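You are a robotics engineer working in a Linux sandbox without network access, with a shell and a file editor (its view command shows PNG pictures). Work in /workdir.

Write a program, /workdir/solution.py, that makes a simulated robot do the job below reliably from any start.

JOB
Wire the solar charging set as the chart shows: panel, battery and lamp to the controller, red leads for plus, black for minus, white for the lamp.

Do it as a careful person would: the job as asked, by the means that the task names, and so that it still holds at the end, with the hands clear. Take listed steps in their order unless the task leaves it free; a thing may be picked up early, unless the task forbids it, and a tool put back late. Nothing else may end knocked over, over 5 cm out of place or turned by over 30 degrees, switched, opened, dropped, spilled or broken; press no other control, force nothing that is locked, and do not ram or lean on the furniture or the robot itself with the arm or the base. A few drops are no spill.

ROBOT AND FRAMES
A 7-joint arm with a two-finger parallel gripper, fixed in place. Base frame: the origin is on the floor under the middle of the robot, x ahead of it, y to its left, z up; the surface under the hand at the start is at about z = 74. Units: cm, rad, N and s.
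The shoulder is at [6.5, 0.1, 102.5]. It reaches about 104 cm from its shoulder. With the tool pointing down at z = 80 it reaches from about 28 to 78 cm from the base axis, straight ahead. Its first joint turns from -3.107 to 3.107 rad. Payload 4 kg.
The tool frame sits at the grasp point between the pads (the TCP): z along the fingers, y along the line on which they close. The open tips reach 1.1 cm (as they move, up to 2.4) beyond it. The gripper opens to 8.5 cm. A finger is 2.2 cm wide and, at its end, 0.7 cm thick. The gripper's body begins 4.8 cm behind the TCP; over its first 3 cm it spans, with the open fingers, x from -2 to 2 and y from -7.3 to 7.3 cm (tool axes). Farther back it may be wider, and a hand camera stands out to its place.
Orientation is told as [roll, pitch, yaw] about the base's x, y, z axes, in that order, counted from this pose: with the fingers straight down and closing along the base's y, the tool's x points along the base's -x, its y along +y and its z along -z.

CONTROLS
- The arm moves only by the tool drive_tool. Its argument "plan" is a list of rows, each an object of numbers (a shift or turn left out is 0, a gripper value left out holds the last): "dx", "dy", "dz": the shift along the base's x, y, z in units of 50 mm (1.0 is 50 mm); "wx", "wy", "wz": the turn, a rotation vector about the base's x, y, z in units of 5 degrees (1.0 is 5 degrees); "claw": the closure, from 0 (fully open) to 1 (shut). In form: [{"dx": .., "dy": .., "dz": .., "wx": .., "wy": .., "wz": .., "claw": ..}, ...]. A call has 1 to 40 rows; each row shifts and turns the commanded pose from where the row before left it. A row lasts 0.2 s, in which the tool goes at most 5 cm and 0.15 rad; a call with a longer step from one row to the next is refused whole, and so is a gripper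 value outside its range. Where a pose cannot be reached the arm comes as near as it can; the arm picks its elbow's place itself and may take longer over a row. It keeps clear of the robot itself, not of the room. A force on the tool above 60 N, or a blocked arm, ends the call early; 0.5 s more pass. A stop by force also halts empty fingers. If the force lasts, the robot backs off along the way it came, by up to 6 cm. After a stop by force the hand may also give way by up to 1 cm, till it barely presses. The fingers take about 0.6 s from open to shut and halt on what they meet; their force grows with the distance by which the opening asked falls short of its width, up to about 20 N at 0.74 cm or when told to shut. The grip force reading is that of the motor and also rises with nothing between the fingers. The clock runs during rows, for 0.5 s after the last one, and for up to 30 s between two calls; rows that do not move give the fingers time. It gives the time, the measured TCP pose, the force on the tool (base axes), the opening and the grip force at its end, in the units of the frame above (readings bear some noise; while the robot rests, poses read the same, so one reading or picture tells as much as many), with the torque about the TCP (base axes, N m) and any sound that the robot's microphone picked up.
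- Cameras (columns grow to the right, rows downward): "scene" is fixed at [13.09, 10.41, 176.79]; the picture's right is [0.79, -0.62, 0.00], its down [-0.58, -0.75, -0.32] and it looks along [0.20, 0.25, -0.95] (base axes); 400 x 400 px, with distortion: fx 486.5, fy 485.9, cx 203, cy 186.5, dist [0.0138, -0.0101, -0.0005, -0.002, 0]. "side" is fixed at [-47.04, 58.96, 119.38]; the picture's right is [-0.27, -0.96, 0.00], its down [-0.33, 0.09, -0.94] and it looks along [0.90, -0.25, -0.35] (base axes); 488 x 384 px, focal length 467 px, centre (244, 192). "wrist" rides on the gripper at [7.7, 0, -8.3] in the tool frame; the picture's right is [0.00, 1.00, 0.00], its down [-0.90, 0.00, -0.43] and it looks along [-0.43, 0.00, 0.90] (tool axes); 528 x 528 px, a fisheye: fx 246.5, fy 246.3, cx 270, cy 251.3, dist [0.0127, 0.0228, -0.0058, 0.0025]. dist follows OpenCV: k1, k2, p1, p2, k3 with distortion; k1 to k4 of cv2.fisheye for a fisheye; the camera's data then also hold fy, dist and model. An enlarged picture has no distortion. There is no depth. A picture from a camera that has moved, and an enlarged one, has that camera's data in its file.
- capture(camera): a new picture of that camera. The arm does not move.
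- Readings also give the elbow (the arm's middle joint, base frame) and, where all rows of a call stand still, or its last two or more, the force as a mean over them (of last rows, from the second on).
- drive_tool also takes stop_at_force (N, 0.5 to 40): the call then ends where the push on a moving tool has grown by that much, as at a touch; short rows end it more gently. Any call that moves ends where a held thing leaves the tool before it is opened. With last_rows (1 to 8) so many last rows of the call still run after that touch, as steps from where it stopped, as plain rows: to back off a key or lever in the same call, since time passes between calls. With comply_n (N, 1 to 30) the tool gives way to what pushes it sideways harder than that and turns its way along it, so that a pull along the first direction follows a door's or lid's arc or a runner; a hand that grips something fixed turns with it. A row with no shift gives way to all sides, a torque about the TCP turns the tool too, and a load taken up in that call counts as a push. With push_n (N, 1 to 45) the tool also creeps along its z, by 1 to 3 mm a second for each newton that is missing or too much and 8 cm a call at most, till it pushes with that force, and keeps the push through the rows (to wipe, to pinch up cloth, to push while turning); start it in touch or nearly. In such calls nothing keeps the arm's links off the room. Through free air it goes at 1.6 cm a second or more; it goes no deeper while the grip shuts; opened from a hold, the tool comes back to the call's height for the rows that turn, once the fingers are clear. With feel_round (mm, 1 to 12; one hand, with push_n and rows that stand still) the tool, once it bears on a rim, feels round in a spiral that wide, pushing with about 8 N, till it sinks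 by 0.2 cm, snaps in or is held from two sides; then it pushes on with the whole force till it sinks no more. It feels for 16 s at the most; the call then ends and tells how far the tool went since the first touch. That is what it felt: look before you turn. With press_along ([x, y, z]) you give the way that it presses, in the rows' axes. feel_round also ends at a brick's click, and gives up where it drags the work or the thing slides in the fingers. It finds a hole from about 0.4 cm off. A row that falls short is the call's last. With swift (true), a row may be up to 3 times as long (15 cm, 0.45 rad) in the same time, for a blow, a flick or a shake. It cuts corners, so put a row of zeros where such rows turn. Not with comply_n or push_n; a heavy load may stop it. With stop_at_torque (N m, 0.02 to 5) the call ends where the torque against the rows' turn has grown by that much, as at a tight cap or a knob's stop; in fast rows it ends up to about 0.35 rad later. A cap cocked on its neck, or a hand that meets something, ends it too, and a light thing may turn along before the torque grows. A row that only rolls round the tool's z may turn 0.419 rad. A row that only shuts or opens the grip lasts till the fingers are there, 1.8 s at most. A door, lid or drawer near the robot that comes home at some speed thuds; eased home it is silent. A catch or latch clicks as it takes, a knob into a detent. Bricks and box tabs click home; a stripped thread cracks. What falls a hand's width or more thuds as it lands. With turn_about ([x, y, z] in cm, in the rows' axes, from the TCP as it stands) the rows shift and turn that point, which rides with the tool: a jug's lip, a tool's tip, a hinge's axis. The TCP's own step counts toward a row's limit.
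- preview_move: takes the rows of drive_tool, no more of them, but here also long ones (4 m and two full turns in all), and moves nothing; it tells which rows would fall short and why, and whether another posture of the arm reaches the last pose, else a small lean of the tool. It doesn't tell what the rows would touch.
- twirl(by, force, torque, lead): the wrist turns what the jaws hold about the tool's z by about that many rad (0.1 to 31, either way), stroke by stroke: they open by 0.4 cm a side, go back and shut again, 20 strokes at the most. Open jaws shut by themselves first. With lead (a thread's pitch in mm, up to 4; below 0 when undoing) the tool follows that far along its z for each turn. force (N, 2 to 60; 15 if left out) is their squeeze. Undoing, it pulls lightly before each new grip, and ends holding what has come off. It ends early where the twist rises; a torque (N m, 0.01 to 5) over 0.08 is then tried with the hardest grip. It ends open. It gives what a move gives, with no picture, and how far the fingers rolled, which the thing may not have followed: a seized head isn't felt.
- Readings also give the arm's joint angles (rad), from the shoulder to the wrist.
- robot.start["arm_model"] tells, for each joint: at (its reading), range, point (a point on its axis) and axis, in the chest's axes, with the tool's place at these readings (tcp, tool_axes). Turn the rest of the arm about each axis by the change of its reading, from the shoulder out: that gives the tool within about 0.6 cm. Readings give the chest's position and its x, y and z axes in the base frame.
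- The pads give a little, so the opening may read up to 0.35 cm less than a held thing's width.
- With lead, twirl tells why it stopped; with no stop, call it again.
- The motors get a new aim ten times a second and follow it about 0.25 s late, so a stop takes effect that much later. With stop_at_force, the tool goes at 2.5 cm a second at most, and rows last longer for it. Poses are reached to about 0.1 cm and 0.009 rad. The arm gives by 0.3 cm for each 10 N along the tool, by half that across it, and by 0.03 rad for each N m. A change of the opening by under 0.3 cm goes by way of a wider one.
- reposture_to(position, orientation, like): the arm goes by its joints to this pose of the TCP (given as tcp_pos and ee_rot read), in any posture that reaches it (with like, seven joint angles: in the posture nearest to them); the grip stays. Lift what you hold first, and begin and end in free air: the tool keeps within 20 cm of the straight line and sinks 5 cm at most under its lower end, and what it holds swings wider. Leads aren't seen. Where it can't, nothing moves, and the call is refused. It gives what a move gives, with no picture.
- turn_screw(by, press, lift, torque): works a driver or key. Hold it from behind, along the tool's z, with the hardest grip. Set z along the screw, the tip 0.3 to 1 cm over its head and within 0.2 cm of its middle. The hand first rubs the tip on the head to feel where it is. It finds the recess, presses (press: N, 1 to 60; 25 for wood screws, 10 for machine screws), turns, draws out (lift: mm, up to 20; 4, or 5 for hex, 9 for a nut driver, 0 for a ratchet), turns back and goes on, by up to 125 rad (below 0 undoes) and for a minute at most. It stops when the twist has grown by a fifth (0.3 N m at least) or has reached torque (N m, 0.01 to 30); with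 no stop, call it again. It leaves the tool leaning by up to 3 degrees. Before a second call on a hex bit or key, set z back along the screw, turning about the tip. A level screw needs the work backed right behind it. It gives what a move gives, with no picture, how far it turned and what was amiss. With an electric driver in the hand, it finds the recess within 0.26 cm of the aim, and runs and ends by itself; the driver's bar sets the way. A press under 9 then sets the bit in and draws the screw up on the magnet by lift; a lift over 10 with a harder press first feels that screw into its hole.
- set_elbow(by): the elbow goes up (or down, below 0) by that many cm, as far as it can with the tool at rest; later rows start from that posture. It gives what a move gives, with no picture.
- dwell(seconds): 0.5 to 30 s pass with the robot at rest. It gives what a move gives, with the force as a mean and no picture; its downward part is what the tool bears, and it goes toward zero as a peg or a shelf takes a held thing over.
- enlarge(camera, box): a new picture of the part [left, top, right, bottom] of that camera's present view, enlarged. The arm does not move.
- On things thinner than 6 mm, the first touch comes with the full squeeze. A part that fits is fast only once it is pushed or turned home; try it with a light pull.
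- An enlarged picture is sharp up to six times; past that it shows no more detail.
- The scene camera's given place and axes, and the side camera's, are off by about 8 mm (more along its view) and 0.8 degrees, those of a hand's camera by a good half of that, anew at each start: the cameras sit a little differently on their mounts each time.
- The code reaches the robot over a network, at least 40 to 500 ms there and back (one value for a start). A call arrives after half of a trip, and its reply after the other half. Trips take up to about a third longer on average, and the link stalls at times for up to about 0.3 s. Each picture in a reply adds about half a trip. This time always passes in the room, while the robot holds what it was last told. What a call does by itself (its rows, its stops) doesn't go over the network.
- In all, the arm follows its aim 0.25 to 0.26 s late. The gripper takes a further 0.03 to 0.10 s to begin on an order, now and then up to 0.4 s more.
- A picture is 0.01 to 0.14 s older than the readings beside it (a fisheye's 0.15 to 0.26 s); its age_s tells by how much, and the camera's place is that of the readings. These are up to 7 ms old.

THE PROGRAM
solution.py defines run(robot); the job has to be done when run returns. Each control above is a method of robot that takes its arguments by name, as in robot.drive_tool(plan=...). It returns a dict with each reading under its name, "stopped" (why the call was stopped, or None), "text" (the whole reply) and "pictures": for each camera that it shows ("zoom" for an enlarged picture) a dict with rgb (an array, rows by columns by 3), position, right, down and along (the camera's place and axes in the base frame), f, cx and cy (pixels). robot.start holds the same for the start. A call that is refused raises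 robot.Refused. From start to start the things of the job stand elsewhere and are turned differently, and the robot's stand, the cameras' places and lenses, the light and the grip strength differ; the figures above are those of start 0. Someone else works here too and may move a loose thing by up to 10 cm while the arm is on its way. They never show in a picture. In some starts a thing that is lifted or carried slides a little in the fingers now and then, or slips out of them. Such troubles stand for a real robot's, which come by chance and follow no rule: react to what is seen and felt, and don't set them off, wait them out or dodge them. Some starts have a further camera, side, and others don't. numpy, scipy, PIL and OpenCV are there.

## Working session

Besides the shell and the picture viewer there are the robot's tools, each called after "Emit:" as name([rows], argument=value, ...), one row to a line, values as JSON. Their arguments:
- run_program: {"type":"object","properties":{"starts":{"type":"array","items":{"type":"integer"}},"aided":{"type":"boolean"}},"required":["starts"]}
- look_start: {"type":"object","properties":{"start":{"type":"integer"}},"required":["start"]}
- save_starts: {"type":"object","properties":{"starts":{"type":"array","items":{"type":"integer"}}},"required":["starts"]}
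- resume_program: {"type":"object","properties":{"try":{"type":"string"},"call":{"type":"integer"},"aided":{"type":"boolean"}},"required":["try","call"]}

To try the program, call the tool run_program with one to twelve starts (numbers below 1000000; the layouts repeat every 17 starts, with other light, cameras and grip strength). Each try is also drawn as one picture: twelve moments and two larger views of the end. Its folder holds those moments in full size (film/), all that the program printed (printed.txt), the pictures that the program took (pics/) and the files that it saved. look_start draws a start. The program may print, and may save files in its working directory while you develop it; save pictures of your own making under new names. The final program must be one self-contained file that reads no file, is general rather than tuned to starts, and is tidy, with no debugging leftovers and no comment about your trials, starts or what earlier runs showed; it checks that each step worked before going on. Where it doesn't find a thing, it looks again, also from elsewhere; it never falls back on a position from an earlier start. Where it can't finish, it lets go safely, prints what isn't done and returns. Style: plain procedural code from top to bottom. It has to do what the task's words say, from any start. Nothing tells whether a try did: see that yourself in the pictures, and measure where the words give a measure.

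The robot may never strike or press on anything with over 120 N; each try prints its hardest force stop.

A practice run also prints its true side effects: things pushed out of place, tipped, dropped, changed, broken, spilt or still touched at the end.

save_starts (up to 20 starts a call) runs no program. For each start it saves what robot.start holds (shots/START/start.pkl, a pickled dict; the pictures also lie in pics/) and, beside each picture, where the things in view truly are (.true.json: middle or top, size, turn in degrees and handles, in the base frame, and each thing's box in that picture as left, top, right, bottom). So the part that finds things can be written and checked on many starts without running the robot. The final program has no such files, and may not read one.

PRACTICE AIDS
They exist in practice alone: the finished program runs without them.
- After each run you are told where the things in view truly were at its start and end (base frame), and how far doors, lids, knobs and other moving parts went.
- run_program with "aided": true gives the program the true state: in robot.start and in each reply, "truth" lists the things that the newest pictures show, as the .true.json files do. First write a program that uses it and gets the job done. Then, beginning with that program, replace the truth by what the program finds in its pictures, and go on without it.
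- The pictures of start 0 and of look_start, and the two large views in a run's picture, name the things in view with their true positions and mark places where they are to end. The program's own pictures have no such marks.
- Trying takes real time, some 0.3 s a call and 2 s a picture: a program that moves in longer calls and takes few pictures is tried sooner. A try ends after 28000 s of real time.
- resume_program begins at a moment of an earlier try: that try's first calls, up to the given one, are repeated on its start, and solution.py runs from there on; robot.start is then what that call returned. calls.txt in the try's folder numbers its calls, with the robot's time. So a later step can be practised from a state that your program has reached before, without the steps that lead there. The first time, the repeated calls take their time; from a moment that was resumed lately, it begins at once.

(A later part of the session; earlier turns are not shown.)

```bash
cd /workdir && cat src/b_set.py
```

```text
# --------------------------------------------------------- finding the set

def blue_patches(cam):
    """Strongly blue patches within reach as (area, middle, pixels), the largest first."""
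    red, green, blue = cv2.GaussianBlur(cam.rgb, (0, 0), 0.7).transpose(2, 0, 1)
    mask = (blue > 2.1 * red + 4) & (blue > 1.4 * green) & (blue > 45)
    count, labels = cv2.connectedComponents(mask.astype(np.uint8))
    patches = []
    for label in 1 + np.flatnonzero(np.bincount(labels.ravel(), minlength=count)[1:] > 40):
        pixels = np.argwhere(labels == label)[:, ::-1]
        middle = np.median(on_level(cam, pixels, 5.0), axis=0)
        area = len(pixels) * (np.linalg.norm(middle - cam.pos) / cam.f[0]) ** 2
        if area > 8 and 30 < np.linalg.norm(middle[:2]) < 90:
            patches.append((area, middle, pixels))
    return sorted(patches, key=lambda patch: -patch[0])


def near_edge(cam, pixels, z):
    """Middle and facing of a patch's longest edge toward the camera, taken to lie at height z."""
    ground = on_level(cam, pixels, z)[:, :2]
    hull = cv2.approxPolyDP(cv2.convexHull(ground.astype(np.float32)), 0.5, True)[:, 0].astype(float)
    edges = []
    for a, b in zip(hull, np.roll(hull, -1, axis=0)):
        length = np.linalg.norm(b - a)
        inward = np.array([a[1] - b[1], b[0] - a[0]]) / max(length, 1e-6)
        inward *= np.sign(inward @ (ground.mean(axis=0) - a))
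        if 10 < length < 30 and inward @ (a - cam.pos[:2]) > 5:
            edges.append((length, np.r_[(a + b) / 2, 0], angle_of(inward)))
    return max(edges, key=lambda edge: edge[0])[1:] if edges else None


def face_points(xs, zs, y=0.0):
    return np.stack(np.broadcast_arrays(xs[None, :], y, zs[:, None]), axis=-1)


def ring_mean(image, inner, outer, cell):
    reach = int(outer / cell) + 1
    radius = np.hypot(*np.mgrid[-reach:reach + 1, -reach:reach + 1]) * cell
    ring = ((radius >= inner) & (radius <= outer)).astype(np.float32)
    return cv2.filter2D(image, -1, ring / ring.sum())


def find_discs(cam):
    """Sockets on the plane of the front faces as (place, colour), from left to right."""
    cell = 0.1
    xs, zs = np.arange(-50, 50, cell), np.arange(SOCKET_Z - 3, SOCKET_Z + 3, cell)
    face = np.nan_to_num(sample(cam, face_points(xs, zs))) + 3
    hole, disc, label = (ring_mean(face, *radii, cell) for radii in ((0, 0.2), (0.45, 0.8), (1.1, 1.3)))
    shade = disc / label
    grey = face.mean(axis=2)
    even = np.sqrt(np.maximum(ring_mean(grey ** 2, 1.1, 1.3, cell) / label.mean(axis=2) ** 2 - 1, 0))
    plain = (label.max(axis=2) < 1.5 * label.min(axis=2)) & (label.mean(axis=2) > 40) & (even < 0.25)
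    filled = 1 - shade[..., 1] - even
    scores = {
        "red": np.where(shade[..., 0] > 2 * shade[..., 1], filled, 0),
        "black": np.where(shade[..., 0] < 1.4 * shade[..., 1], filled, 0),
        "white": np.where(shade.min(axis=2) > 1.03, 1.25 - hole[..., 1] / disc[..., 1] - even, 0)}
    found = []
    for colour, score in scores.items():
        score = score * plain
        peaks = (score > 0.45) & (score == ndimage.maximum_filter(score, 25))
        found += [(np.array([xs[j], 0, zs[i]]), colour) for i, j in np.argwhere(peaks)
                  if abs(zs[i] - SOCKET_Z) < 1.7]
    return sorted(found, key=lambda item: item[0][0])


def disc_centre(cam, place, colour):
    """The exact middle of a socket near a place on its face, or None if it is not seen whole."""
    angles = np.linspace(0, 2 * np.pi, 32, endpoint=False)
    spokes = np.stack([np.cos(angles), 0 * angles, np.sin(angles)], axis=1)
    radii = np.arange(0.02, 0.7, 0.02) if colour == "white" else np.arange(0.55, 1.32, 0.02)
    for _ in range(4):
        green = sample(cam, place + spokes[:, None] * radii[:, None])[..., 1]
        low, high = np.median(green[:, :5]), np.median(green[:, -5:])
        if not (np.isfinite(green).all() and high > 1.5 * low):
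            return None
        reach = radii[0] + 0.02 * np.clip((high - green) / (high - low), -0.2, 1.2).sum(axis=1)
        offset = 2 * reach @ spokes / len(spokes)
        place = place + offset
    residue = reach - reach.mean() - spokes @ offset
    round_enough = residue.std() < 0.07 and (colour == "white" or abs(reach.mean() - DISC_R) < 0.15)
    return place if round_enough else None


def table_frame(st):
    st.origin, st.frame = TABLE_Z * Z, np.eye(3)


def align_frame(st, picture):
    """Lays the working frame along the sockets in a picture; False if it shows too few."""
    for depth in (0, -2, 2, -4, 4, -6):
        cam = camera(st, picture)
        cam.pos = cam.pos - depth * Y
        places = [place for place, colour in find_discs(cam) if colour != "white"]
        if len(places) >= 5:
            places = on_level(cam, project(cam, places), SOCKET_Z) + depth * Y
            steps = [b - a for i, a in enumerate(places) for b in places[i + 1:]]
            slope = np.median([step[1] / step[0] for step in steps if step[0] > 1])
            set_frame(st, np.median(places[:, 1] - slope * places[:, 0]) * Y, np.arctan(slope))
            return True
    return False


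def full_row(st):
    """Looks along the front faces till the chart's ten sockets are seen; None if they are not."""
    for x, distance, yaw in ((3, 31, 0), (4, 27, 0), (-3, 29, 0.15), (8, 32, -0.15)):
        target = np.array([x, 0, SOCKET_Z])
        drive(st, [viewpoint(st, target, distance, yaw, 0.3)])
        picture = close_picture(st, [target - 30 * X, target + 30 * X])
        if not align_frame(st, picture):
            continue
        row = [(place, colour) for place, colour in find_discs(camera(st, picture))
               if abs(place[2] - SOCKET_Z) < 0.6]
        colours = [colour for _, colour in row]
        dbg("row", [(np.round(p, 1).tolist(), c) for p, c in row])  #DBG
        if (len(row) == 10 and colours[6] == colours[9] == "white"
                and all({colours[i], colours[i + 1]} == {"red", "black"} for i in (0, 2, 4, 7))):
            return row
    return None


def find_row(st):
    """Finds the controller and the row of sockets; returns them roughly, or None."""
    table_frame(st)
    cams = [camera(st, picture) for picture in st.robot.start["pictures"].values()]
    patches = sorted(sum(map(blue_patches, cams), []), key=lambda patch: -patch[0])
    for guess in [patch[1] for patch in patches[:4]] + [tool_pose(st)[0]]:
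        bearing = angle_of(guess)
        pos = np.clip(np.linalg.norm(guess[:2]) - 22, 40, 50) * heading(bearing) + LOOK_Z * Z
        for yaw in (bearing, bearing + 0.6, bearing - 0.6) if in_posture(st) or take_posture(st, guess) else ():
            drive(st, [(pos, hand_axes(yaw, 0.25))])
            cam = camera(st, wrist_picture(st))
            edges = [near_edge(cam, pixels, 6.0) for area, _, pixels in blue_patches(cam) if area > 30]
            if edges and edges[0]:
                set_frame(st, *edges[0])
                row = full_row(st)
                if row:
                    return row
                table_frame(st)
    return None


def survey(st, row):
    """Measures the sockets and the hand camera's mounting error from several views."""
    places, colours = np.array([place for place, _ in row]), [colour for _, colour in row]
    left, right = places[0, 0], places[-1, 0]
    views = [(0.5, 21, 0.0, 0.4), (0.15, 21, 0.4, 0.35), (0.25, 24, -0.45, 0.0),
             (0.7, 24, 0.45, 0.0), (0.85, 21, -0.35, 0.35),
             (0.05, 21, 0.0, 0.3), (0.5, 26, 0.0, 0.1), (0.95, 21, 0.0, 0.3)]
    pictures, seen = [], []
    for part, distance, yaw, lean in views:
        target = np.array([left + part * (right - left), 0, SOCKET_Z])
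        drive(st, [viewpoint(st, target, distance, yaw, lean)], rest=3)
        pictures.append(close_picture(st, [target - 18 * X, target + 18 * X]))
        cam = camera(st, pictures[-1])
        for near, colour in find_discs(cam):
            index = np.argmin(np.linalg.norm(places - near, axis=1))
            centre = disc_centre(cam, near, colour)
            line = near - cam.pos
            if (centre is not None and colour == colours[index] and abs(near[0] - places[index, 0]) < 2.5
                    and line[1] > 0.38 * np.linalg.norm(line)):
                seen.append((len(pictures) - 1, index, project(cam, centre)))
        if len(pictures) >= 5 and np.bincount([s[1] for s in seen], minlength=10).min() >= 2:
            break
    else:
        return False

    dbg_keep("survey", pictures=pictures, seen=seen, places=places, origin=st.origin, frame=st.frame)  #DBG
    view, index, pixels = map(np.array, zip(*seen))
    lenses = [dict(picture, rgb=0) for picture in pictures]

    def misfit(values):
        points = values[6:].reshape(-1, 3)
        expected = np.array([project(camera(st, lens, values[:6]), points) for lens in lenses])
        return np.r_[(expected[view, index] - pixels).ravel(), values[:3] / 5, values[3:6] * 10]

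    fit = least_squares(misfit, np.r_[np.zeros(6), places.ravel()], loss="soft_l1", f_scale=0.2, x_scale="jac")
    places = fit.x[6:].reshape(-1, 3)
    slope, depth = np.polyfit(places[:, 0], places[:, 1], 1)
    dbg("survey", len(seen), "rms", np.sqrt(np.mean(fit.fun[:-6] ** 2)), "err", np.round(fit.x[:6], 4), slope, depth)  #DBG
    in_base = st.origin + places @ st.frame.T
    set_frame(st, np.array([0, depth, np.median(places[:, 2]) - SOCKET_Z]), np.arctan(slope))
    st.cam_error = fit.x[:6]
    st.sockets = [SimpleNamespace(pos=(place - st.origin) @ st.frame, colour=colour, filled=False)
                  for place, colour in zip(in_base, colours)]
    dbg("origin", np.round(st.origin, 2), np.degrees(angle_of(st.frame[:, 1])), "\n", np.round([s.pos for s in st.sockets], 2).T)  #DBG
    return np.median(np.abs(fit.fun[:-6])) < 0.5
```

```bash
cd /workdir && cat src/c_leads.py src/dbg.py
```

```text
# ------------------------------------------------------- finding the leads

def ramp(value, zero, one):
    return np.clip((value - zero) / (one - zero), 0, 1)


def disc(diameter):
    return cv2.getStructuringElement(cv2.MORPH_ELLIPSE, (int(diameter / CELL) | 1,) * 2)


def colour_shares(image):
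    """How red, black and white each cell of a top view is (0 to 1), judged against the table round it.

    Shadows keep the table's warm hue, while black and white things are cooler.
    """
    seen = np.isfinite(image[..., 0])
    nearest = ndimage.distance_transform_edt(~seen, return_distances=False, return_indices=True)
    image = cv2.GaussianBlur(image[tuple(nearest)], (0, 0), 0.6) + 4
    small = cv2.resize(image, None, fx=0.25, fy=0.25, interpolation=cv2.INTER_AREA)
    table = ndimage.median_filter(small, (19, 19, 1), mode="mirror")
    table = cv2.resize(cv2.GaussianBlur(table, (0, 0), 1.5), image.shape[1::-1])
    red, green, blue = np.log(image / table).transpose(2, 0, 1)
    cool = cv2.GaussianBlur(blue - (red + green) / 2, (0, 0), 0.8)
    broad = cv2.morphologyEx(cool, cv2.MORPH_OPEN, disc(2.1))
    cool -= np.maximum(cv2.blur(cv2.dilate(broad, disc(0.7)), (7, 7)), 0)
    reddish = ramp(red - green, 0.3, 0.8)
    white = ramp(cool, 0.035, 0.09) * ramp(green, -0.5, -0.2) * (1 - reddish)
    dark = ramp(green, -0.35, -0.75) * (1 - reddish)
    black = dark * ramp(cool, 0.01, 0.07)
    barrels = cv2.morphologyEx(reddish + white + black, cv2.MORPH_OPEN, disc(0.7)) > 0.5
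    shaded = cv2.dilate(barrels.astype(np.uint8), disc(1.9))
    black = np.maximum(black, dark * ramp(cool, -0.04, -0.005) * (1 - shaded))
    return np.dstack([reddish, black, white]).astype(np.float32) * seen[..., None]


def level_grid(xs, ys, z):
    return np.stack(np.broadcast_arrays(xs[None, :], ys[:, None], z), axis=-1)


def mosaic(st, pictures, grid, paint):
    """What paint makes of pictures at a grid of points, each point from the picture that has it most central."""
    values, best = 0.0, np.inf
    for picture in pictures:
        cam = camera(st, picture, st.cam_error)
        image = sample(cam, grid)
        if np.isfinite(image).any():
            aside = abs(project(cam, grid)[..., :1] - cam.rgb.shape[1] / 2) + 1e6 * np.isnan(image[..., :1])
            values, best = np.where(aside < best, paint(image), values), np.minimum(best, aside)
    return values * np.ones_like(grid, np.float32)


def top_view(st, pictures, low, high, z=0.5):
    """Colour shares on a level grid between two corners, from pictures taken at one place."""
    grid = level_grid(np.arange(low[0], high[0], CELL), np.arange(low[1], min(high[1], -0.8), CELL), z)
    shares = mosaic(st, pictures, grid, colour_shares)
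    own = dict(zip(COLOURS, np.moveaxis(shares, -1, 0)))
    others = {colour: shares.sum(axis=2) - share for colour, share in own.items()}
    eye = camera(st, pictures[0], st.cam_error).pos
    return SimpleNamespace(corner=grid[0, 0, :2], z=z, eye=eye, own=own, others=others)


def read(view, grid, points):
    """Values at points of a grid that is laid out like a top view."""
    cells = (points[..., 1::-1] - view.corner[::-1]) / CELL
    return ndimage.map_coordinates(grid, np.moveaxis(cells, -1, 0), order=1)


def spread(poses, offsets):
    """Points at offsets (ahead, to the right) from each of the poses (x, y, yaw)."""
    x, y, yaw = np.moveaxis(np.asarray(poses, float), -1, 0)[..., None]
    ahead, right = np.asarray(offsets, float).T
    return np.stack([x - ahead * np.sin(yaw) + right * np.cos(yaw),
                     y + ahead * np.cos(yaw) + right * np.sin(yaw)], axis=-1)


def combinations(*values):
    return np.stack(np.meshgrid(*values, indexing="ij"), axis=-1).reshape(-1, len(values))


def patch(ahead, aside, gap=0.2):
    """Offsets that fill a range ahead and a range aside, on both sides."""
    ahead, aside = (np.linspace(a, b, int((b - a) / gap) + 2) for a, b in (ahead, aside))
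    return combinations(ahead, np.r_[-aside, aside])


def plug_fit(view, colour, poses):
    """How well a plug fits the view at each pose: 1.5 for a clear barrel with its tail and cable."""
    def share(grids, ahead, aside):
        return read(view, grids[colour], spread(poses, patch(ahead, aside))).mean(axis=-1)

    barrel, tail, cable = (share(view.own, *part) + 0.5 * share(view.others, *part) for part in (
        ((-1.25, 1.25), (0.1, 0.5)), ((-2.2, -1.5), (0.1, 0.25)), ((-3.6, -2.4), (0.0, 0.1))))
    flanks, shoulders, front, beyond = (share(view.own, *part) for part in (
        ((-1.2, 1.2), (0.75, 0.9)), ((-2.2, -1.6), (0.6, 0.7)), ((1.5, 2.0), (0.35, 0.55)), ((3.2, 4.0), (0, 0.1))))
    return barrel ** 2 + 0.25 * (tail + cable) - 0.6 * flanks - 0.35 * front - 0.2 * (shoulders + beyond)


def find_plugs(st, view, colour, near=None):
    """What may be loose plugs of a colour, the clearest first; a plug's pose is that of its barrel's middle."""
    solid = cv2.filter2D(view.own[colour], -1, disc(1.1) / disc(1.1).sum())
    places = view.corner + 2 * CELL * np.argwhere(solid[::2, ::2] > 0.5)[:, ::-1]
    places = places[places[:, 1] > -TABLE_DEPTH]
    if near is not None:
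        places = places[np.linalg.norm(places - near[:2], axis=1) < 2.5]
    for socket in st.sockets:
        for out in (1.0, 2.0, 3.0) if socket.filled else ():
            line = socket.pos - out * Y - view.eye
            hidden = view.eye + line * (view.z - view.eye[2]) / line[2]
            places = places[np.linalg.norm(places - hidden[:2], axis=1) > 1.0]
    turns = np.radians(np.arange(-180, 180, 12))
    poses = np.c_[np.repeat(places, len(turns), axis=0), np.tile(turns, len(places))]
    fits = plug_fit(view, colour, poses)
    plugs = []
    while fits.size and fits.max() > 0.45 and len(plugs) < 6:
        pose = poses[np.argmax(fits)]
        fits[np.argmax(fits)] = 0
        for size in (0.1, 0.04):
            trials = pose + size * combinations(*[np.arange(-2, 3)] * 3) * [1, 1, 0.6]
            fine = plug_fit(view, colour, trials)
            pose = trials[np.argmax(fine)]
        plugs.append(SimpleNamespace(colour=colour, pose=np.r_[pose[:2], wrap(pose[2])], fit=fine.max()))
        body = spread(pose, [(ahead, 0) for ahead in np.arange(-3, 2, 0.75)])
        fits[np.linalg.norm(poses[:, None, :2] - body, axis=2).min(axis=1) < 0.95] = 0
    return sorted(plugs, key=lambda plug: -plug.fit)


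def trace_cable(view, plug, length):
    """Poses every STEP along a plug's cable from its tail on, for as far as it can be followed."""
    gain = cv2.GaussianBlur(view.own[plug.colour] + 0.4 * view.others[plug.colour], (0, 0), 1.0) - 0.4
    bends = np.linspace(-0.36, 0.36, 9)
    paths = np.r_[spread(plug.pose, [(-TAIL, 0)])[0], plug.pose[2]][None, None]
    scores, best = np.zeros(1), (0.0, paths[0])
    for _ in range(int(length / STEP)):
        parents = np.repeat(np.arange(len(paths)), len(bends))
        turns = np.tile(bends, len(paths))
        poses = paths[parents, -1] + turns[:, None] * Z
        points = spread(poses, [(-STEP / 2, 0), (-STEP, 0)])
        poses[:, :2] = points[:, 1]
        scores = scores[parents] + read(view, gain, points).mean(axis=1) - 6 * turns ** 2
        order = np.argsort(-scores)
        distinct = np.sort(np.unique(np.round(poses[order] / 0.15), axis=0, return_index=True)[1])
        keep = order[distinct[:150]]
        paths, scores = np.concatenate([paths[parents[keep]], poses[keep, None]], axis=1), scores[keep]
        if scores[0] > best[0]:
            best = scores[0], paths[0]
        if scores[0] < best[0] - 3:
            break
    return best[1]


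def link(a, b):
    """Evidence that two plugs are the ends of one lead: the traced cables, and lying side by side."""
    evidence = 0.0
    for one, other in ((a, b), (b, a)):
        behind = spread(other.pose, [(-TAIL - 1, 0)])
        arrives = ((np.linalg.norm(one.cable[:, :2] - behind, axis=1) < 0.7)
                   & (np.cos(one.cable[:, 2] - other.pose[2]) < -0.8))
        evidence += arrives[int(22 / STEP):].any()
    beside = spread(a.pose, [(0, -7), (0, 7)]) - b.pose[:2]
    apart = np.linalg.norm(beside, axis=1).min() / 2 + abs(wrap(a.pose[2] - b.pose[2])) / 0.4
    return evidence + 0.8 * np.exp(-apart ** 2)


def empty_sockets(st, colour):
    return sum(socket.colour == colour and not socket.filled for socket in st.sockets)


def loose_leads(st, view, colour):
    """The loose plugs of a colour grouped by lead, from left to right; None if that is not certain."""
    plugs = [plug for plug in view.plugs if plug.colour == colour]
    count = empty_sockets(st, colour)
    if len(plugs) < count:
        return None
    if count <= 2:
        return [plugs]
    for plug in plugs:
        plug.cable = trace_cable(view, plug, 45)
    splits = [([plugs[0], plugs[i]], plugs[1:i] + plugs[i + 1:]) for i in range(1, count)]
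    splits += [(plugs[1:], plugs[:1])] if count == 3 else []
    evidence = [sum(link(*lead) for lead in split if len(lead) == 2) for split in splits]
    second, first = np.argsort(evidence)[-2:]
    if evidence[first] < evidence[second] + 0.4:
        return None
    return sorted(splits[first], key=lambda lead: np.mean([plug.pose[0] for plug in lead]))


def clutter(view, plug, first=0.0, last=12.0):
    """Top view (0 or 1) of all that is not this plug or the part of its cable between two lengths."""
    body, pin = np.zeros((2, *view.own[plug.colour].shape), np.uint8)
    parts = [(body, plug.cable[int(max(first, 0) / STEP):int(last / STEP), :2], 1.1)]
    if first <= 0:
        parts += [(body, spread(plug.pose, [(0.8, 0), (-1.1, 0)]), 1.9),
                  (body, spread(plug.pose, [(0, 0), (-TAIL, 0)]), 1.3),
                  (pin, spread(plug.pose, [(1.5, 0), (TIP[plug.colour], 0)]), 1.2)]
    for mask, points, width in parts:
        cells = np.round((points - view.corner) / CELL).astype(np.int32)
        cv2.polylines(mask, [cells], False, 1, int(width / CELL))
    others = view.others[plug.colour]
    across, around = (cv2.morphologyEx(mask.astype(np.uint8), cv2.MORPH_OPEN, np.ones((size, size)))
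                      for mask, size in ((others > 0.6, 3), (view.own[plug.colour] + others > 0.45, 2)))
    return (np.where(body, across, around) * (1 - pin)).astype(np.float32)


def plug_seen(st, pictures, socket):
    """Whether pictures from above show a plug of its colour sticking out of a socket."""
    x, y = socket.pos[:2]
    view = top_view(st, pictures, (x - 6, y - 11), (x + 6, y), socket.pos[2])
    poses = combinations(x + np.arange(-0.4, 0.41, 0.1), y - HOME - np.arange(-0.3, 1.4, 0.1), [0])
    barrel, tail, flanks = (
        read(view, view.own[socket.colour], spread(poses, patch(*part, 0.1))).mean(axis=1)
        for part in (((-1.2, -0.7), (0, 0.5)), ((-2.1, -1.5), (0, 0.25)), ((-2.1, -1.5), (0.65, 0.8))))
    dbg_keep("seen", x=x, fit=(barrel + tail - flanks).max(), time=st.reply["time_s"])  #DBG
    return (barrel + tail - flanks).max() > 1.2


def plug_gap(st, pictures, socket):
    """How far the plug in a socket is from home, by the outline of its rear end in pictures from above."""
    cell = 0.04
    behind, aside = np.meshgrid(np.arange(0.7, 2.5, cell), np.arange(-1, 1, cell), indexing="ij")
    half_width = np.interp(behind, [1.25, 1.35, TAIL - 0.05, TAIL + 0.05], [BARREL / 2, 0.42, 0.28, CABLE / 2])
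    outline = cv2.GaussianBlur(np.float32(abs(aside) < half_width), (0, 0), 1.5)
    gaps = np.arange(-0.3, 3.2, cell)
    grid = level_grid(socket.pos[0] + np.arange(-1.5, 1.5, cell), socket.pos[1] - HOME - 0.7 - gaps, socket.pos[2])
    blue = np.float32(mosaic(st, pictures, grid, lambda image: np.log(np.nan_to_num(image) + 20))[..., 2])
    match = cv2.matchTemplate(blue, outline if socket.colour == "white" else -outline, cv2.TM_CCOEFF_NORMED)
    return gaps[np.argmax(match.max(axis=1))]


import pickle as _pk, time as _time  #DBG
_LOG = []  #DBG
_OUT = []  #DBG
np.set_printoptions(suppress=True, linewidth=200)  #DBG
def dbg(*a): _OUT.append(" ".join(map(str, a))); open("dbg.txt", "w").write("\n".join(_OUT) + "\n")  #DBG
def dbg_keep(kind, **kw): _LOG.append(dict(kind=kind, **kw))  #DBG
def dbg_dump(): _pk.dump(_LOG, open("log.pkl", "wb"))  #DBG
def dbg_move(st, aim, options):  #DBG
    r = st.reply; p, R = base_pose(r)  #DBG
    q, Q = tool_pose(st)  #DBG
    extra = [l for l in r["text"].split("\n") if any(w in l for w in ("sound", "heard", "click", "thud", "went since"))]  #DBG
    dbg("  t=%.0f" % r["time_s"], np.round(q, 2), "yaw %.0f" % np.degrees(angle_of(-Q[:, 0])), "err", np.round((p - aim[0]) @ st.frame, 2), "F", np.round(tool_force(st), 1), r["opening"], options, (r["stopped"] or "")[:60].replace("the force on the tool changed by as much","FORCE"), extra, np.round(r["joint angles"], 1).tolist())  #DBG
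def dbg_hand(st, barrel, colour):  #DBG
    pos, axes = tool_pose(st); c = pos + axes @ barrel  #DBG
    dbg_keep("front", pic=close_picture(st, [c + 4.5 * Y, c - 3.5 * Y]), truth=st.truths[-1], tool=(pos, axes), barrel=barrel, colour=colour, time=st.reply["time_s"])  #DBG
```

```bash
cd /workdir && sed -n 1,430p src/d_work.py
```

```text
# ------------------------------------------------------------------ looking

def travel(st, pos, axes):
    """Rises clear of the leads and goes to a pose; a cable that catches on the fingers is slackened first."""
    for _ in range(6):
        here, turn = aimed_pose(st)
        way = [(np.r_[here[:2], 12], turn)] if here[2] < 11 else []
        if drive(st, way + [(pos, axes)], step=1.5, rest=3, stop_at_force=GUARD):
            return True
        st.story += "^"  #DBG
        shift(st, 0 * Z, rest=4)
        pull = (tool_force(st) + 0.5 * Y) * [1, 1, 0]
        here, turn = aimed_pose(st)
        slack = here + 3 * pull / max(np.linalg.norm(pull), 0.1) - 2 * (here[2] > 10) * Z
        slack[1] = min(slack[1], max(here[1], -4.5))
        drive(st, [(slack, turn)], step=0.5, stop_at_force=GUARD)
        set_opening(st, min(st.reply["opening"] + 0.8, 4))
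    return False


def look_down(st, x, y, corners):
    """A picture of these points from straight above a place, or None if the hand cannot get there."""
    axes = hand_axes(0, 0)
    eye = np.array([np.clip(x, st.sockets[0].pos[0] - 5, st.sockets[-1].pos[0] + 3), min(y, -7), 27])
    pos = eye - axes @ st.lens.pos
    pos[1] -= max(np.linalg.norm(pos + WRIST * Z - shoulder(st)) - WRIST_REACH[1], 0)
    return close_picture(st, corners) if travel(st, pos, axes) else None


def overview(st, misses):
    """Top view of the table with its loose plugs; after misses it looks from elsewhere and takes fainter ones."""
    left, right = st.sockets[0].pos[0] - 11, st.sockets[-1].pos[0] + 10
    across, ahead = ((0, 0), (-9, 0), (9, 1), (3, -4))[misses % 4]
    target = np.array([(left + right) / 2 + across, ahead - 17, 0])
    pose = viewpoint(st, target, 42, 0, -0.15, 0.28)
    if not (travel(st, *pose) and (in_posture(st) or take_posture(st, 0 * Z) and travel(st, *pose))):
        return None
    edges = np.linspace(left, right, 7)
    pictures = [close_picture(st, combinations([edges[i] - 5, edges[i + 2] + 5], [2, -33], [0])) for i in (0, 2, 4)]
    dbg_keep("over", pics=pictures, truth=st.truths[-3:], filled=[s.filled for s in st.sockets], time=st.reply["time_s"])  #DBG
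    doubtful = [socket for socket in st.sockets if socket.filled and not plug_seen(st, pictures, socket)]
    inspect(st, doubtful)
    view = top_view(st, pictures, (left, -TABLE_DEPTH - 5), (right, 0))
    view.plugs = [plug for colour in COLOURS if empty_sockets(st, colour)
                  for plug in find_plugs(st, view, colour)[:empty_sockets(st, colour)]
                  if plug.fit > max(0.8 - 0.1 * misses, 0.5)]
    return view


def inspect(st, sockets):
    """Looks closely at filled sockets and notes which are empty; returns the gaps of plugs that are not home."""
    proud = []
    while sockets:
        group = [socket for socket in sockets if socket.pos[0] < sockets[0].pos[0] + 16.5]
        sockets = sockets[len(group):]
        left, right = group[0].pos[0], group[-1].pos[0]
        picture = look_down(st, (left + right) / 2, 0, combinations([left - 4, right + 4], [1, -10], [SOCKET_Z]))
        dbg_keep("inspect", pics=[picture], truth=st.truths[-1:], xs=[s.pos[0] for s in group], time=st.reply["time_s"])  #DBG
        for socket in group if picture else ():
            socket.filled = plug_seen(st, [picture], socket)
            gap = plug_gap(st, [picture], socket)
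            dbg("inspect %.0f %s %.2f" % (socket.pos[0], socket.filled, gap))  #DBG
            if not socket.filled: st.story += " LOST%d" % round(socket.pos[0])  #DBG
            if socket.filled and gap > 0.28:
                proud.append((socket, gap))
    return proud


def look_at(st, plug):
    """A close top view round a plug, and the plug as it lies now; None for what is not seen."""
    x, y = plug.pose[:2]
    picture = look_down(st, x, y, [[x - 16, y, 0], [x + 16, y, 0], [x, y - 18, 0], [x, y + 12, 0]])
    if not picture:
        return None, None
    dbg_keep("local", pics=[picture], truth=st.truths[-1:], filled=[s.filled for s in st.sockets], plug=plug.pose, colour=plug.colour, time=st.reply["time_s"])  #DBG
    view = top_view(st, [picture], (x - 17, max(y - 19, -TABLE_DEPTH - 5)), (x + 17, y + 13))
    plug = next((found for found in find_plugs(st, view, plug.colour, near=plug.pose)
                 if found.fit > min(plug.fit - 0.3, 0.75)), None)
    if plug:
        plug.cable = trace_cable(view, plug, 20)
    return view, plug


# ------------------------------------------------------- choosing the moves

def hand_clear(st, poses, lean, width):
    """At which poses of the pads on the table the hand stays off the modules, their plugs, the sides and the robot."""
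    back = np.tan(lean)
    corners = [(1.2, width / 2 + 0.8), (2.2 - 7 * back, 6.8), (-2.2 - 7 * back, 6.8), (-10.5 - 7 * back, 3)]
    x, y = np.moveaxis(spread(poses, [(a, side * b) for a, b in corners for side in (-1, 1)]), -1, 0)
    clear = ((y < -1.2) & (x > st.sockets[0].pos[0] - SIDE_ROOM) & (x < st.sockets[-1].pos[0] + SIDE_ROOM)).all(axis=-1)
    x, y = np.moveaxis(spread(poses, patch(np.array([-1.5, 1.5]) - 3.6 * back, (0, width / 2 + 2), 0.8)), -1, 0)
    for socket in st.sockets:
        if socket.filled:
            clear &= ~((abs(x - socket.pos[0]) < 0.9) & (y > -HOME - TAIL - 0.6)).any(axis=-1)
    wrist = spread(poses, [(-WRIST * np.sin(lean), 0)])[..., 0, :]
    clear &= np.linalg.norm(wrist - shoulder(st)[:2], axis=-1) > WRIST_REACH[0]
    return clear & (abs(poses[..., 2]) <= MAX_YAW) & (poses[..., 1] > -TABLE_DEPTH)


def hand_pose(pose, lean, lift=0.0):
    """Tool pose with the pads round a barrel at a pose on the table, or so much above it."""
    axes = hand_axes(pose[2], lean)
    height = FINGER * np.cos(lean) + 1.1 * np.sin(lean)
    return np.r_[pose[:2], height + lift] - (height - BARREL / 2) * np.tan(lean) * heading(pose[2]), axes


def grips(st, view, plug):
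    """Ways to take hold of a plug, the best first; only those with a lean can plug it in."""
    spots = [(-0.25, LEAN, 0.0), (-0.6, LEAN, 0.3)] + [(ahead, 0.0, 1.2 + 0.2 * abs(ahead)) for ahead in (0, 0.8, -0.8)]
    spots = [(np.r_[spread(plug.pose, [(ahead, 0)])[0], plug.pose[2]], -ahead, BARREL, lean, base)
             for ahead, lean, base in spots if plug.fit > 0.75]
    spots += [(plug.cable[i], TAIL + i * STEP, CABLE, 0.0, 2.2 + 0.08 * i) for i in range(3, len(plug.cable) - 3, 2)]
    found = []
    for pose, behind, thickness, lean, base in spots:
        mess = clutter(view, plug, behind - TAIL - 4, behind + 4)
        tried = sum(np.linalg.norm(pose[:2] - at[:2]) < 0.8 and lean == with_lean for at, with_lean in st.failures)
        for reverse in (0,) if lean else (0, np.pi):
            pads = np.r_[pose[:2], wrap(pose[2] + reverse)]
            for width, tight in ((thickness + 1.2, 0.0), (thickness + 0.7, 0.4)):
                under, between, around = (read(view, mess, spread(pads, patch(*part, 0.1))).mean() for part in (
                    ((-1.3, 1.3), (width / 2 - 0.1, width / 2 + 0.9)), ((-1.3, 1.3), (0, width / 2)),
                    ((-1.8, 1.8), (0, width / 2 + 1.4))))
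                cost = base + tight + 0.1 * reverse + 2 * tried + 70 * (under + between) + 6 * around
                if hand_clear(st, pads, lean, width):
                    found.append(SimpleNamespace(pads=pads, behind=behind, thickness=thickness, lean=lean,
                                                 width=width, cost=cost))
    return sorted(found, key=lambda grip: grip.cost)


def loop_reach(sockets, places):
    """Under 1 for places that the hanging leads of these sockets may come to cover."""
    left, right = sockets[0].pos[0], sockets[-1].pos[0]
    return np.hypot((places[..., 0] - (left + right) / 2) / ((right - left) / 2 + 3.3),
                    np.minimum(places[..., 1] + HOME + TAIL, 0) / 15.5)


def free_places(st, view, plug, grip, move):
    """Poses of the pads that lay a plug where it can be taken for plugging, the best first."""
    far = 14 if move.avoid else 9
    shifts = combinations(np.arange(-9, 9.1), np.arange(-far, 9.1), [0, -0.5, 0.5, -1.0, 1.0, -1.4, 1.4])
    shifts = shifts[np.linalg.norm(shifts[:, :2], axis=1) > 2.5]
    pads, yaws = grip.pads[:2] + shifts[:, :2], shifts[:, 2]
    turns = yaws - plug.pose[2]
    if grip.thickness == CABLE:
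        trailing = plug.pose[:2] - pads
        pulled = (np.linalg.norm(trailing, axis=1) > grip.behind + 1.5) & (yaws == 0)
        pads, yaws = pads[pulled], angle_of(trailing[pulled].T)
        turns = yaws - angle_of(plug.pose[:2] - grip.pads[:2])
    laid = np.c_[spread(np.c_[pads, yaws], [(grip.behind, 0)])[:, 0], yaws]
    pads = np.c_[pads, grip.pads[2] + wrap(turns)]
    mess = clutter(view, plug, 0, grip.behind + 12)
    cost = (60 * read(view, mess, spread(laid, patch((-2.2, 2.8), (0, 2.4), 0.25))).mean(axis=1)
            + 10 * read(view, mess, spread(laid, patch((-3, 3.5), (0, 3.3), 0.3))).mean(axis=1)
            + 60 * read(view, mess, spread(pads, patch((-1.5, 1.5), (0, 2.0), 0.25))).mean(axis=1)
            + 0.12 * np.linalg.norm(pads[:, :2] - grip.pads[:2], axis=1) + 0.6 * abs(yaws)
            + 5 * ~hand_clear(st, laid, LEAN, 3.5) + np.maximum(laid[:, 1] + 6.5, 0) + np.maximum(-22 - laid[:, 1], 0))
    if move.avoid:
        cost += 30 * np.maximum(1.1 - loop_reach(move.avoid, laid), 0)
    allowed = hand_clear(st, pads, grip.lean, grip.width)
    if move.anchor:
        tail = move.anchor.pos[:2] - (0, HOME + TAIL)
        allowed &= np.linalg.norm(pads[:, :2] - tail, axis=1) < CABLE_LENGTH - grip.behind - 2
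    order = np.argsort(cost[allowed])
    return pads[allowed][order], cost[allowed][order]


def hardship(st, view, plug):
    """What speaks against handling this plug next."""
    plug.cable = trace_cable(view, plug, 14)
    options = grips(st, view, plug)
    failures = sum(np.linalg.norm(plug.pose[:2] - at[:2]) < 1.5 for at, _ in st.failures)
    return 5 * failures + (4 * min(options[0].cost, 5) if options else 40)


def clearing_move(st, view, sockets):
    """A move that lays a plug of a later lead out of the way of these sockets' leads, or None."""
    colours = {socket.colour for socket in sockets}
    plugs = [plug for plug in view.plugs if plug.colour not in colours and loop_reach(sockets, plug.pose) < 1
             and not any(socket.filled for socket in st.sockets if socket.colour == plug.colour)]
    if not plugs:
        return None
    plug = min(plugs, key=lambda plug: hardship(st, view, plug))
    return SimpleNamespace(plug=plug, socket=None, anchor=None, avoid=sockets)


def plugging_move(st, view, sockets):
    """The move that best takes a plug to one of these sockets; None if their leads are not made out."""
    moves = []
    for colour in COLOURS:
        empty = [socket for socket in sockets if socket.colour == colour and not socket.filled]
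        anchor = next((socket for socket in sockets if socket.colour == colour and socket.filled), None)
        leads = loose_leads(st, view, colour) if empty else None
        lead = next((lead for lead in leads or () if len(lead) == len(empty)), None)
        if lead is None:
            continue
        mean_yaw = angle_of(sum(heading(plug.pose[2]) for plug in lead))
        lead = sorted(lead, key=lambda plug: plug.pose[:2] @ [np.cos(mean_yaw), np.sin(mean_yaw)])
        for plug, socket in zip(lead, empty):
            cost = hardship(st, view, plug) + 8 * sum(
                abs(other.pose[0] - socket.pos[0]) < 2.3 and other.pose[1] > -15
                for other in view.plugs if other is not plug)
            if len(lead) == 2:
                partner, side = (lead[1], 1) if plug is lead[0] else (lead[0], -1)
                bend = spread(plug.pose, [(-8, 0)])[0]
                passes = np.interp(partner.pose[1], [min(bend[1], -8), -4], [bend[0], socket.pos[0]])
                cost += 0.7 * np.linalg.norm(plug.pose[:2] - socket.pos[:2])
                cost += 15 * ((partner.pose[0] - passes) * side < 2.5)
            moves.append(SimpleNamespace(plug=plug, socket=socket, anchor=anchor, avoid=None, cost=cost))
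    dbg("moves", ["%.1f %s %s f%.2f >%d" % (m.cost, m.plug.colour, np.round(m.plug.pose, 1), m.plug.fit, round(m.socket.pos[0])) for m in moves])  #DBG
    return min(moves, key=lambda move: move.cost, default=None)


# ------------------------------------------------------- handling the plugs

def reachable(st, poses):
    rows, _ = plan_rows(st, poses, 20.0, 0.5)
    reply = st.robot.preview_move(plan=rows)
    if "every row is in reach" not in reply["text"]: dbg("preview", reply["text"][:300].replace("\n", " | "))  #DBG
    return "every row is in reach" in reply["text"]


def settle(st, pos):
    """Takes out what the arm is off from a place."""
    for _ in range(2):
        error = pos - tool_pose(st)[0]
        if np.linalg.norm(error) > 0.15:
            shift(st, error, stop_at_force=GUARD)


def touch_down(st, pads, lean):
    """Lowers the fingers at a pose till they touch, and eases off; returns whether that was the bare table."""
    level = hand_pose(pads, lean)[0][2]
    if shift(st, (level + 1.0 - aimed_pose(st)[0][2]) * Z, step=0.5, rest=0, stop_at_force=3):
        shift(st, -1.5 * Z, step=0.2, rest=0, stop_at_force=3)
    height = tool_pose(st)[0][2] - level
    st.table = min(st.table, height)
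    shift(st, 0.13 * Z)
    dbg("touch %.2f" % height)  #DBG
    return height < st.table + 0.18


def let_go(st, width):
    """Opens the fingers and draws them back."""
    set_opening(st, width)
    shift(st, -2.5 * aimed_pose(st)[1][:, 2], step=0.5, rest=0, stop_at_force=GUARD)


def holds(st, thickness):
    return max(thickness - 0.3, 0.1) < st.reply["opening"] < thickness + 0.2


def take(st, grip):
    """Takes hold of a plug or its cable on the table; False, with the fingers open, if that failed."""
    pos, axes = hand_pose(grip.pads, grip.lean, CARRY)
    set_opening(st, grip.width)
    if drive(st, [(np.r_[pos[:2], 13], axes), (pos, axes)], step=1.5, stop_at_force=GUARD):
        settle(st, pos)
        if touch_down(st, grip.pads, grip.lean) and np.linalg.norm((tool_pose(st)[0] - pos)[:2]) < 0.5:
            set_opening(st, 0)
    dbg("take: opening %.2f" % st.reply["opening"])  #DBG
    if holds(st, grip.thickness):
        return True
    let_go(st, grip.width)
    return False


def lay_down(st, grip, pads, lift):
    """Carries what the fingers hold so much above the table to a pose and leaves it there."""
    pos, axes = aimed_pose(st)
    goal = hand_pose(pads, grip.lean, lift)[0]
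    height = max(goal[2], pos[2])
    yaws = np.linspace(angle_of(-axes[:, 0]), pads[2], 5)
    way = [(np.r_[xy, height], hand_axes(yaw, grip.lean)) for xy, yaw in zip(np.linspace(pos[:2], goal[:2], 5), yaws)]
    if not drive(st, way, step=0.5, stop_at_force=GUARD):
        st.story += "s"  #DBG
        back = (pos - aimed_pose(st)[0]) * [1, 1, 0]
        shift(st, back * min(2.5 / (np.linalg.norm(back) + 1e-6), 1), step=0.5, stop_at_force=GUARD)
    if aimed_pose(st)[0][1] < -HOME - TAIL:
        touch_down(st, pads, grip.lean)
    let_go(st, grip.width)


def push_home(st, socket, barrel):
    """Pushes the held plug into the socket before it; returns whether it snapped in and how far it is from home."""
    def gap():
        pos, axes = tool_pose(st)
        return socket.pos[1] - HOME - (pos + axes @ barrel)[1]

    st.heard = ""
    shift(st, (gap() + 0.3) * Y, step=0.2, rest=0, stop_at_force=6)
    first = gap()  #DBG
    if 0.7 < gap() < 2.2:
        st.reply = st.robot.drive_tool(plan=[{"dx": 0.0}] * 3, push_n=12, feel_round=5,
                                       press_along=st.frame[:, 1].tolist())
        note_reply(st)
        st.aim = base_pose(st.reply)
        dbg_move(st, st.aim, "feel")  #DBG
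    if gap() < 1.0:
        shift(st, (max(gap(), 0) + 1.2) * Y, step=0.15, rest=3, stop_at_force=17)
    dbg("push: first %.2f gap %.2f heard %r" % (first, gap(), st.heard))  #DBG
    return "snap" in st.heard, gap()


def is_fast(st):
    """Tries the held plug with a light pull."""
    before = tool_pose(st)[0][1]
    shift(st, -0.7 * Y, step=0.1, rest=0, stop_at_force=3)
    dbg("pull: moved %.2f" % (before - tool_pose(st)[0][1]))  #DBG
    return before - tool_pose(st)[0][1] < 0.15


def socket_grip(socket, gap):
    """Tool pose with the pads round a plug that sticks in its socket, gap short of home."""
    x, y, z = socket.pos
    return hand_pose(np.array([x, y - HOME - gap - 0.3, 0]), LEAN, z - BARREL / 2 - 0.1)


def regrip(st, socket, gap):
    """Grips a plug that sticks in its socket anew; returns its barrel's place in the tool."""
    pos, axes = socket_grip(socket, gap)
    set_opening(st, BARREL + 0.9)
    drive(st, [(pos, axes)], step=0.4, stop_at_force=GUARD)
    set_opening(st, 0)
    return (socket.pos - (HOME + gap) * Y - tool_pose(st)[0]) @ axes


def seat(st, socket, barrel):
    """Pushes the held plug home, gripping it anew if it sticks; True once it is fast."""
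    for last in (False, False, True):
        snapped, gap = push_home(st, socket, barrel)
        if (snapped or last) and gap < 0.7 + snapped and is_fast(st):
            return True
        if last or gap > TIP[socket.colour] - HOME - 0.3:
            return False
        barrel = regrip(st, socket, 0.5)
        if not holds(st, BARREL):
            return False


def press_again(st, socket, gap):
    """Pushes a plug home that stands out of its socket."""
    pos, axes = socket_grip(socket, gap)
    st.story += " P%d" % round(socket.pos[0])  #DBG
    set_opening(st, BARREL + 0.9)
    if travel(st, pos - 7 * axes[:, 2], axes):
        settle(st, pos - 7 * axes[:, 2])
        barrel = regrip(st, socket, gap)
        if holds(st, BARREL):
            push_home(st, socket, barrel)
            is_fast(st)
        let_go(st, BARREL + 1.2)


def plug_in(st, view, plug, grip, socket):
    """Carries the held plug to its socket and seats it; lays it down again if that fails."""
    pos, axes = tool_pose(st)
    barrel = (np.r_[plug.pose[:2], BARREL / 2] - pos) @ axes * [1, 0, 1]
    square = hand_axes(0, LEAN)
    front = socket.pos - (TIP[plug.colour] + 1.0) * Y - square @ barrel
    high = pos[2] + CARRY
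    nearest = shoulder(st)[1] + WRIST_REACH[0] + WRIST * np.sin(LEAN)
    way = [(np.r_[pos[:2], high], axes), (np.r_[pos[0], np.clip(pos[1], nearest, -7.5), high], square),
           (np.r_[front[0], front[1] - 1.0, high], square), (front, square)]
    if drive(st, way, step=0.5, stop_at_force=GUARD) and holds(st, BARREL):
        settle(st, front)
        socket.filled = seat(st, socket, barrel)
        if not socket.filled:
            drive(st, [(front, square), (front - 2.5 * Y + 1.7 * Z, square)], step=0.5, stop_at_force=15)
    if socket.filled or st.reply["opening"] < 0.1:
        let_go(st, BARREL + 1.2)
        return
    here = tool_pose(st)[0]
    spots = combinations(here[0] + np.arange(-8, 8.1), np.arange(min(here[1], -7), min(here[1], -7) - 11, -1.0), [0])
    cost = (60 * read(view, clutter(view, plug), spread(spots, patch((-2.2, 2.8), (0, 2.6), 0.25))).mean(axis=1)
            + 0.12 * np.linalg.norm(spots[:, :2] - here[:2], axis=1) + 50 * ~hand_clear(st, spots, LEAN, 3.5)
            + 0.1 * np.linalg.norm(spots[:, :2] - plug.pose[:2], axis=1))
    lay_down(st, grip, spots[np.argmin(cost)], CARRY)


def choose_grip(st, view, plug, move):
    """The best grip within reach, with the pose at which to lay the plug down; None for one that plugs it in."""
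    options = []
    for grip in grips(st, view, plug)[:14]:
        if options and grip.cost > min(option[0] for option in options):
            break
        if grip.lean and move.socket:
            options.append((grip.cost, grip, None))
        elif grip.width > grip.thickness + 1 or all(grip.behind != option[1].behind for option in options):
            places, costs = free_places(st, view, plug, grip, move)
            options += [(grip.cost + 0.5 * cost, grip, place) for place, cost in zip(places[:9:8], costs[:9:8])]
    for cost, grip, place in sorted(options, key=lambda option: option[0]):
        dbg("grip %s f%.2f cost %.1f/%.1f behind %.1f lean %.1f w %.1f at %s to %s" % (np.round(plug.pose, 2), plug.fit, grip.cost, cost, grip.behind, grip.lean, grip.width, np.round(grip.pads, 1), place if place is None else np.round(place, 1)))  #DBG
        if reachable(st, [hand_pose(pads, grip.lean) for pads in (grip.pads, place) if pads is not None]):
            return grip, place
    return None, None


def make_move(st, whole_view, move):
    """Plugs a plug in or, where that is not the aim or its grip will not do, lays it better; False if it has no grip."""
    view, plug = look_at(st, move.plug)
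    grip, place = choose_grip(st, view, plug, move) if plug else (None, None)
    st.story += " %s%s" % (move.plug.colour[0], "?" if not grip else round(move.socket.pos[0]) if place is None else "~p"[bool(move.avoid)] + "c" * (grip.thickness == CABLE))  #DBG
    if not grip:
        st.failures.append((move.plug.pose, None))
    elif not take(st, grip):
        st.failures.append((grip.pads, grip.lean))
        st.story += "x"  #DBG
    elif place is None:
        plug_in(st, whole_view, plug, grip, move.socket)
        st.story += "" if move.socket.filled else "!"  #DBG
    else:
        swept = spread(np.linspace(grip.pads, place, 30), patch((-1.6, 1.6), (0, 2.0), 0.3))
        crossing = read(view, clutter(view, plug, 0, grip.behind + 14), swept).mean(axis=1).max() > 0.02
        st.story += "h" * bool(crossing)  #DBG
        lay_down(st, grip, place, CARRY if crossing else 1.2)
    return grip is not None


def wire(st):
    """Makes the chart's connections in its order, then checks that every plug is home; True if so."""
    steps = [[st.sockets[number] for number in numbers] for _, numbers in CHART]
    misses = clearings = 0
    for _ in range(60):
        view = overview(st, misses)
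        if view is None or misses > 10:
            return False
        sockets = next((step for step in steps if not all(socket.filled for socket in step)), None)
```

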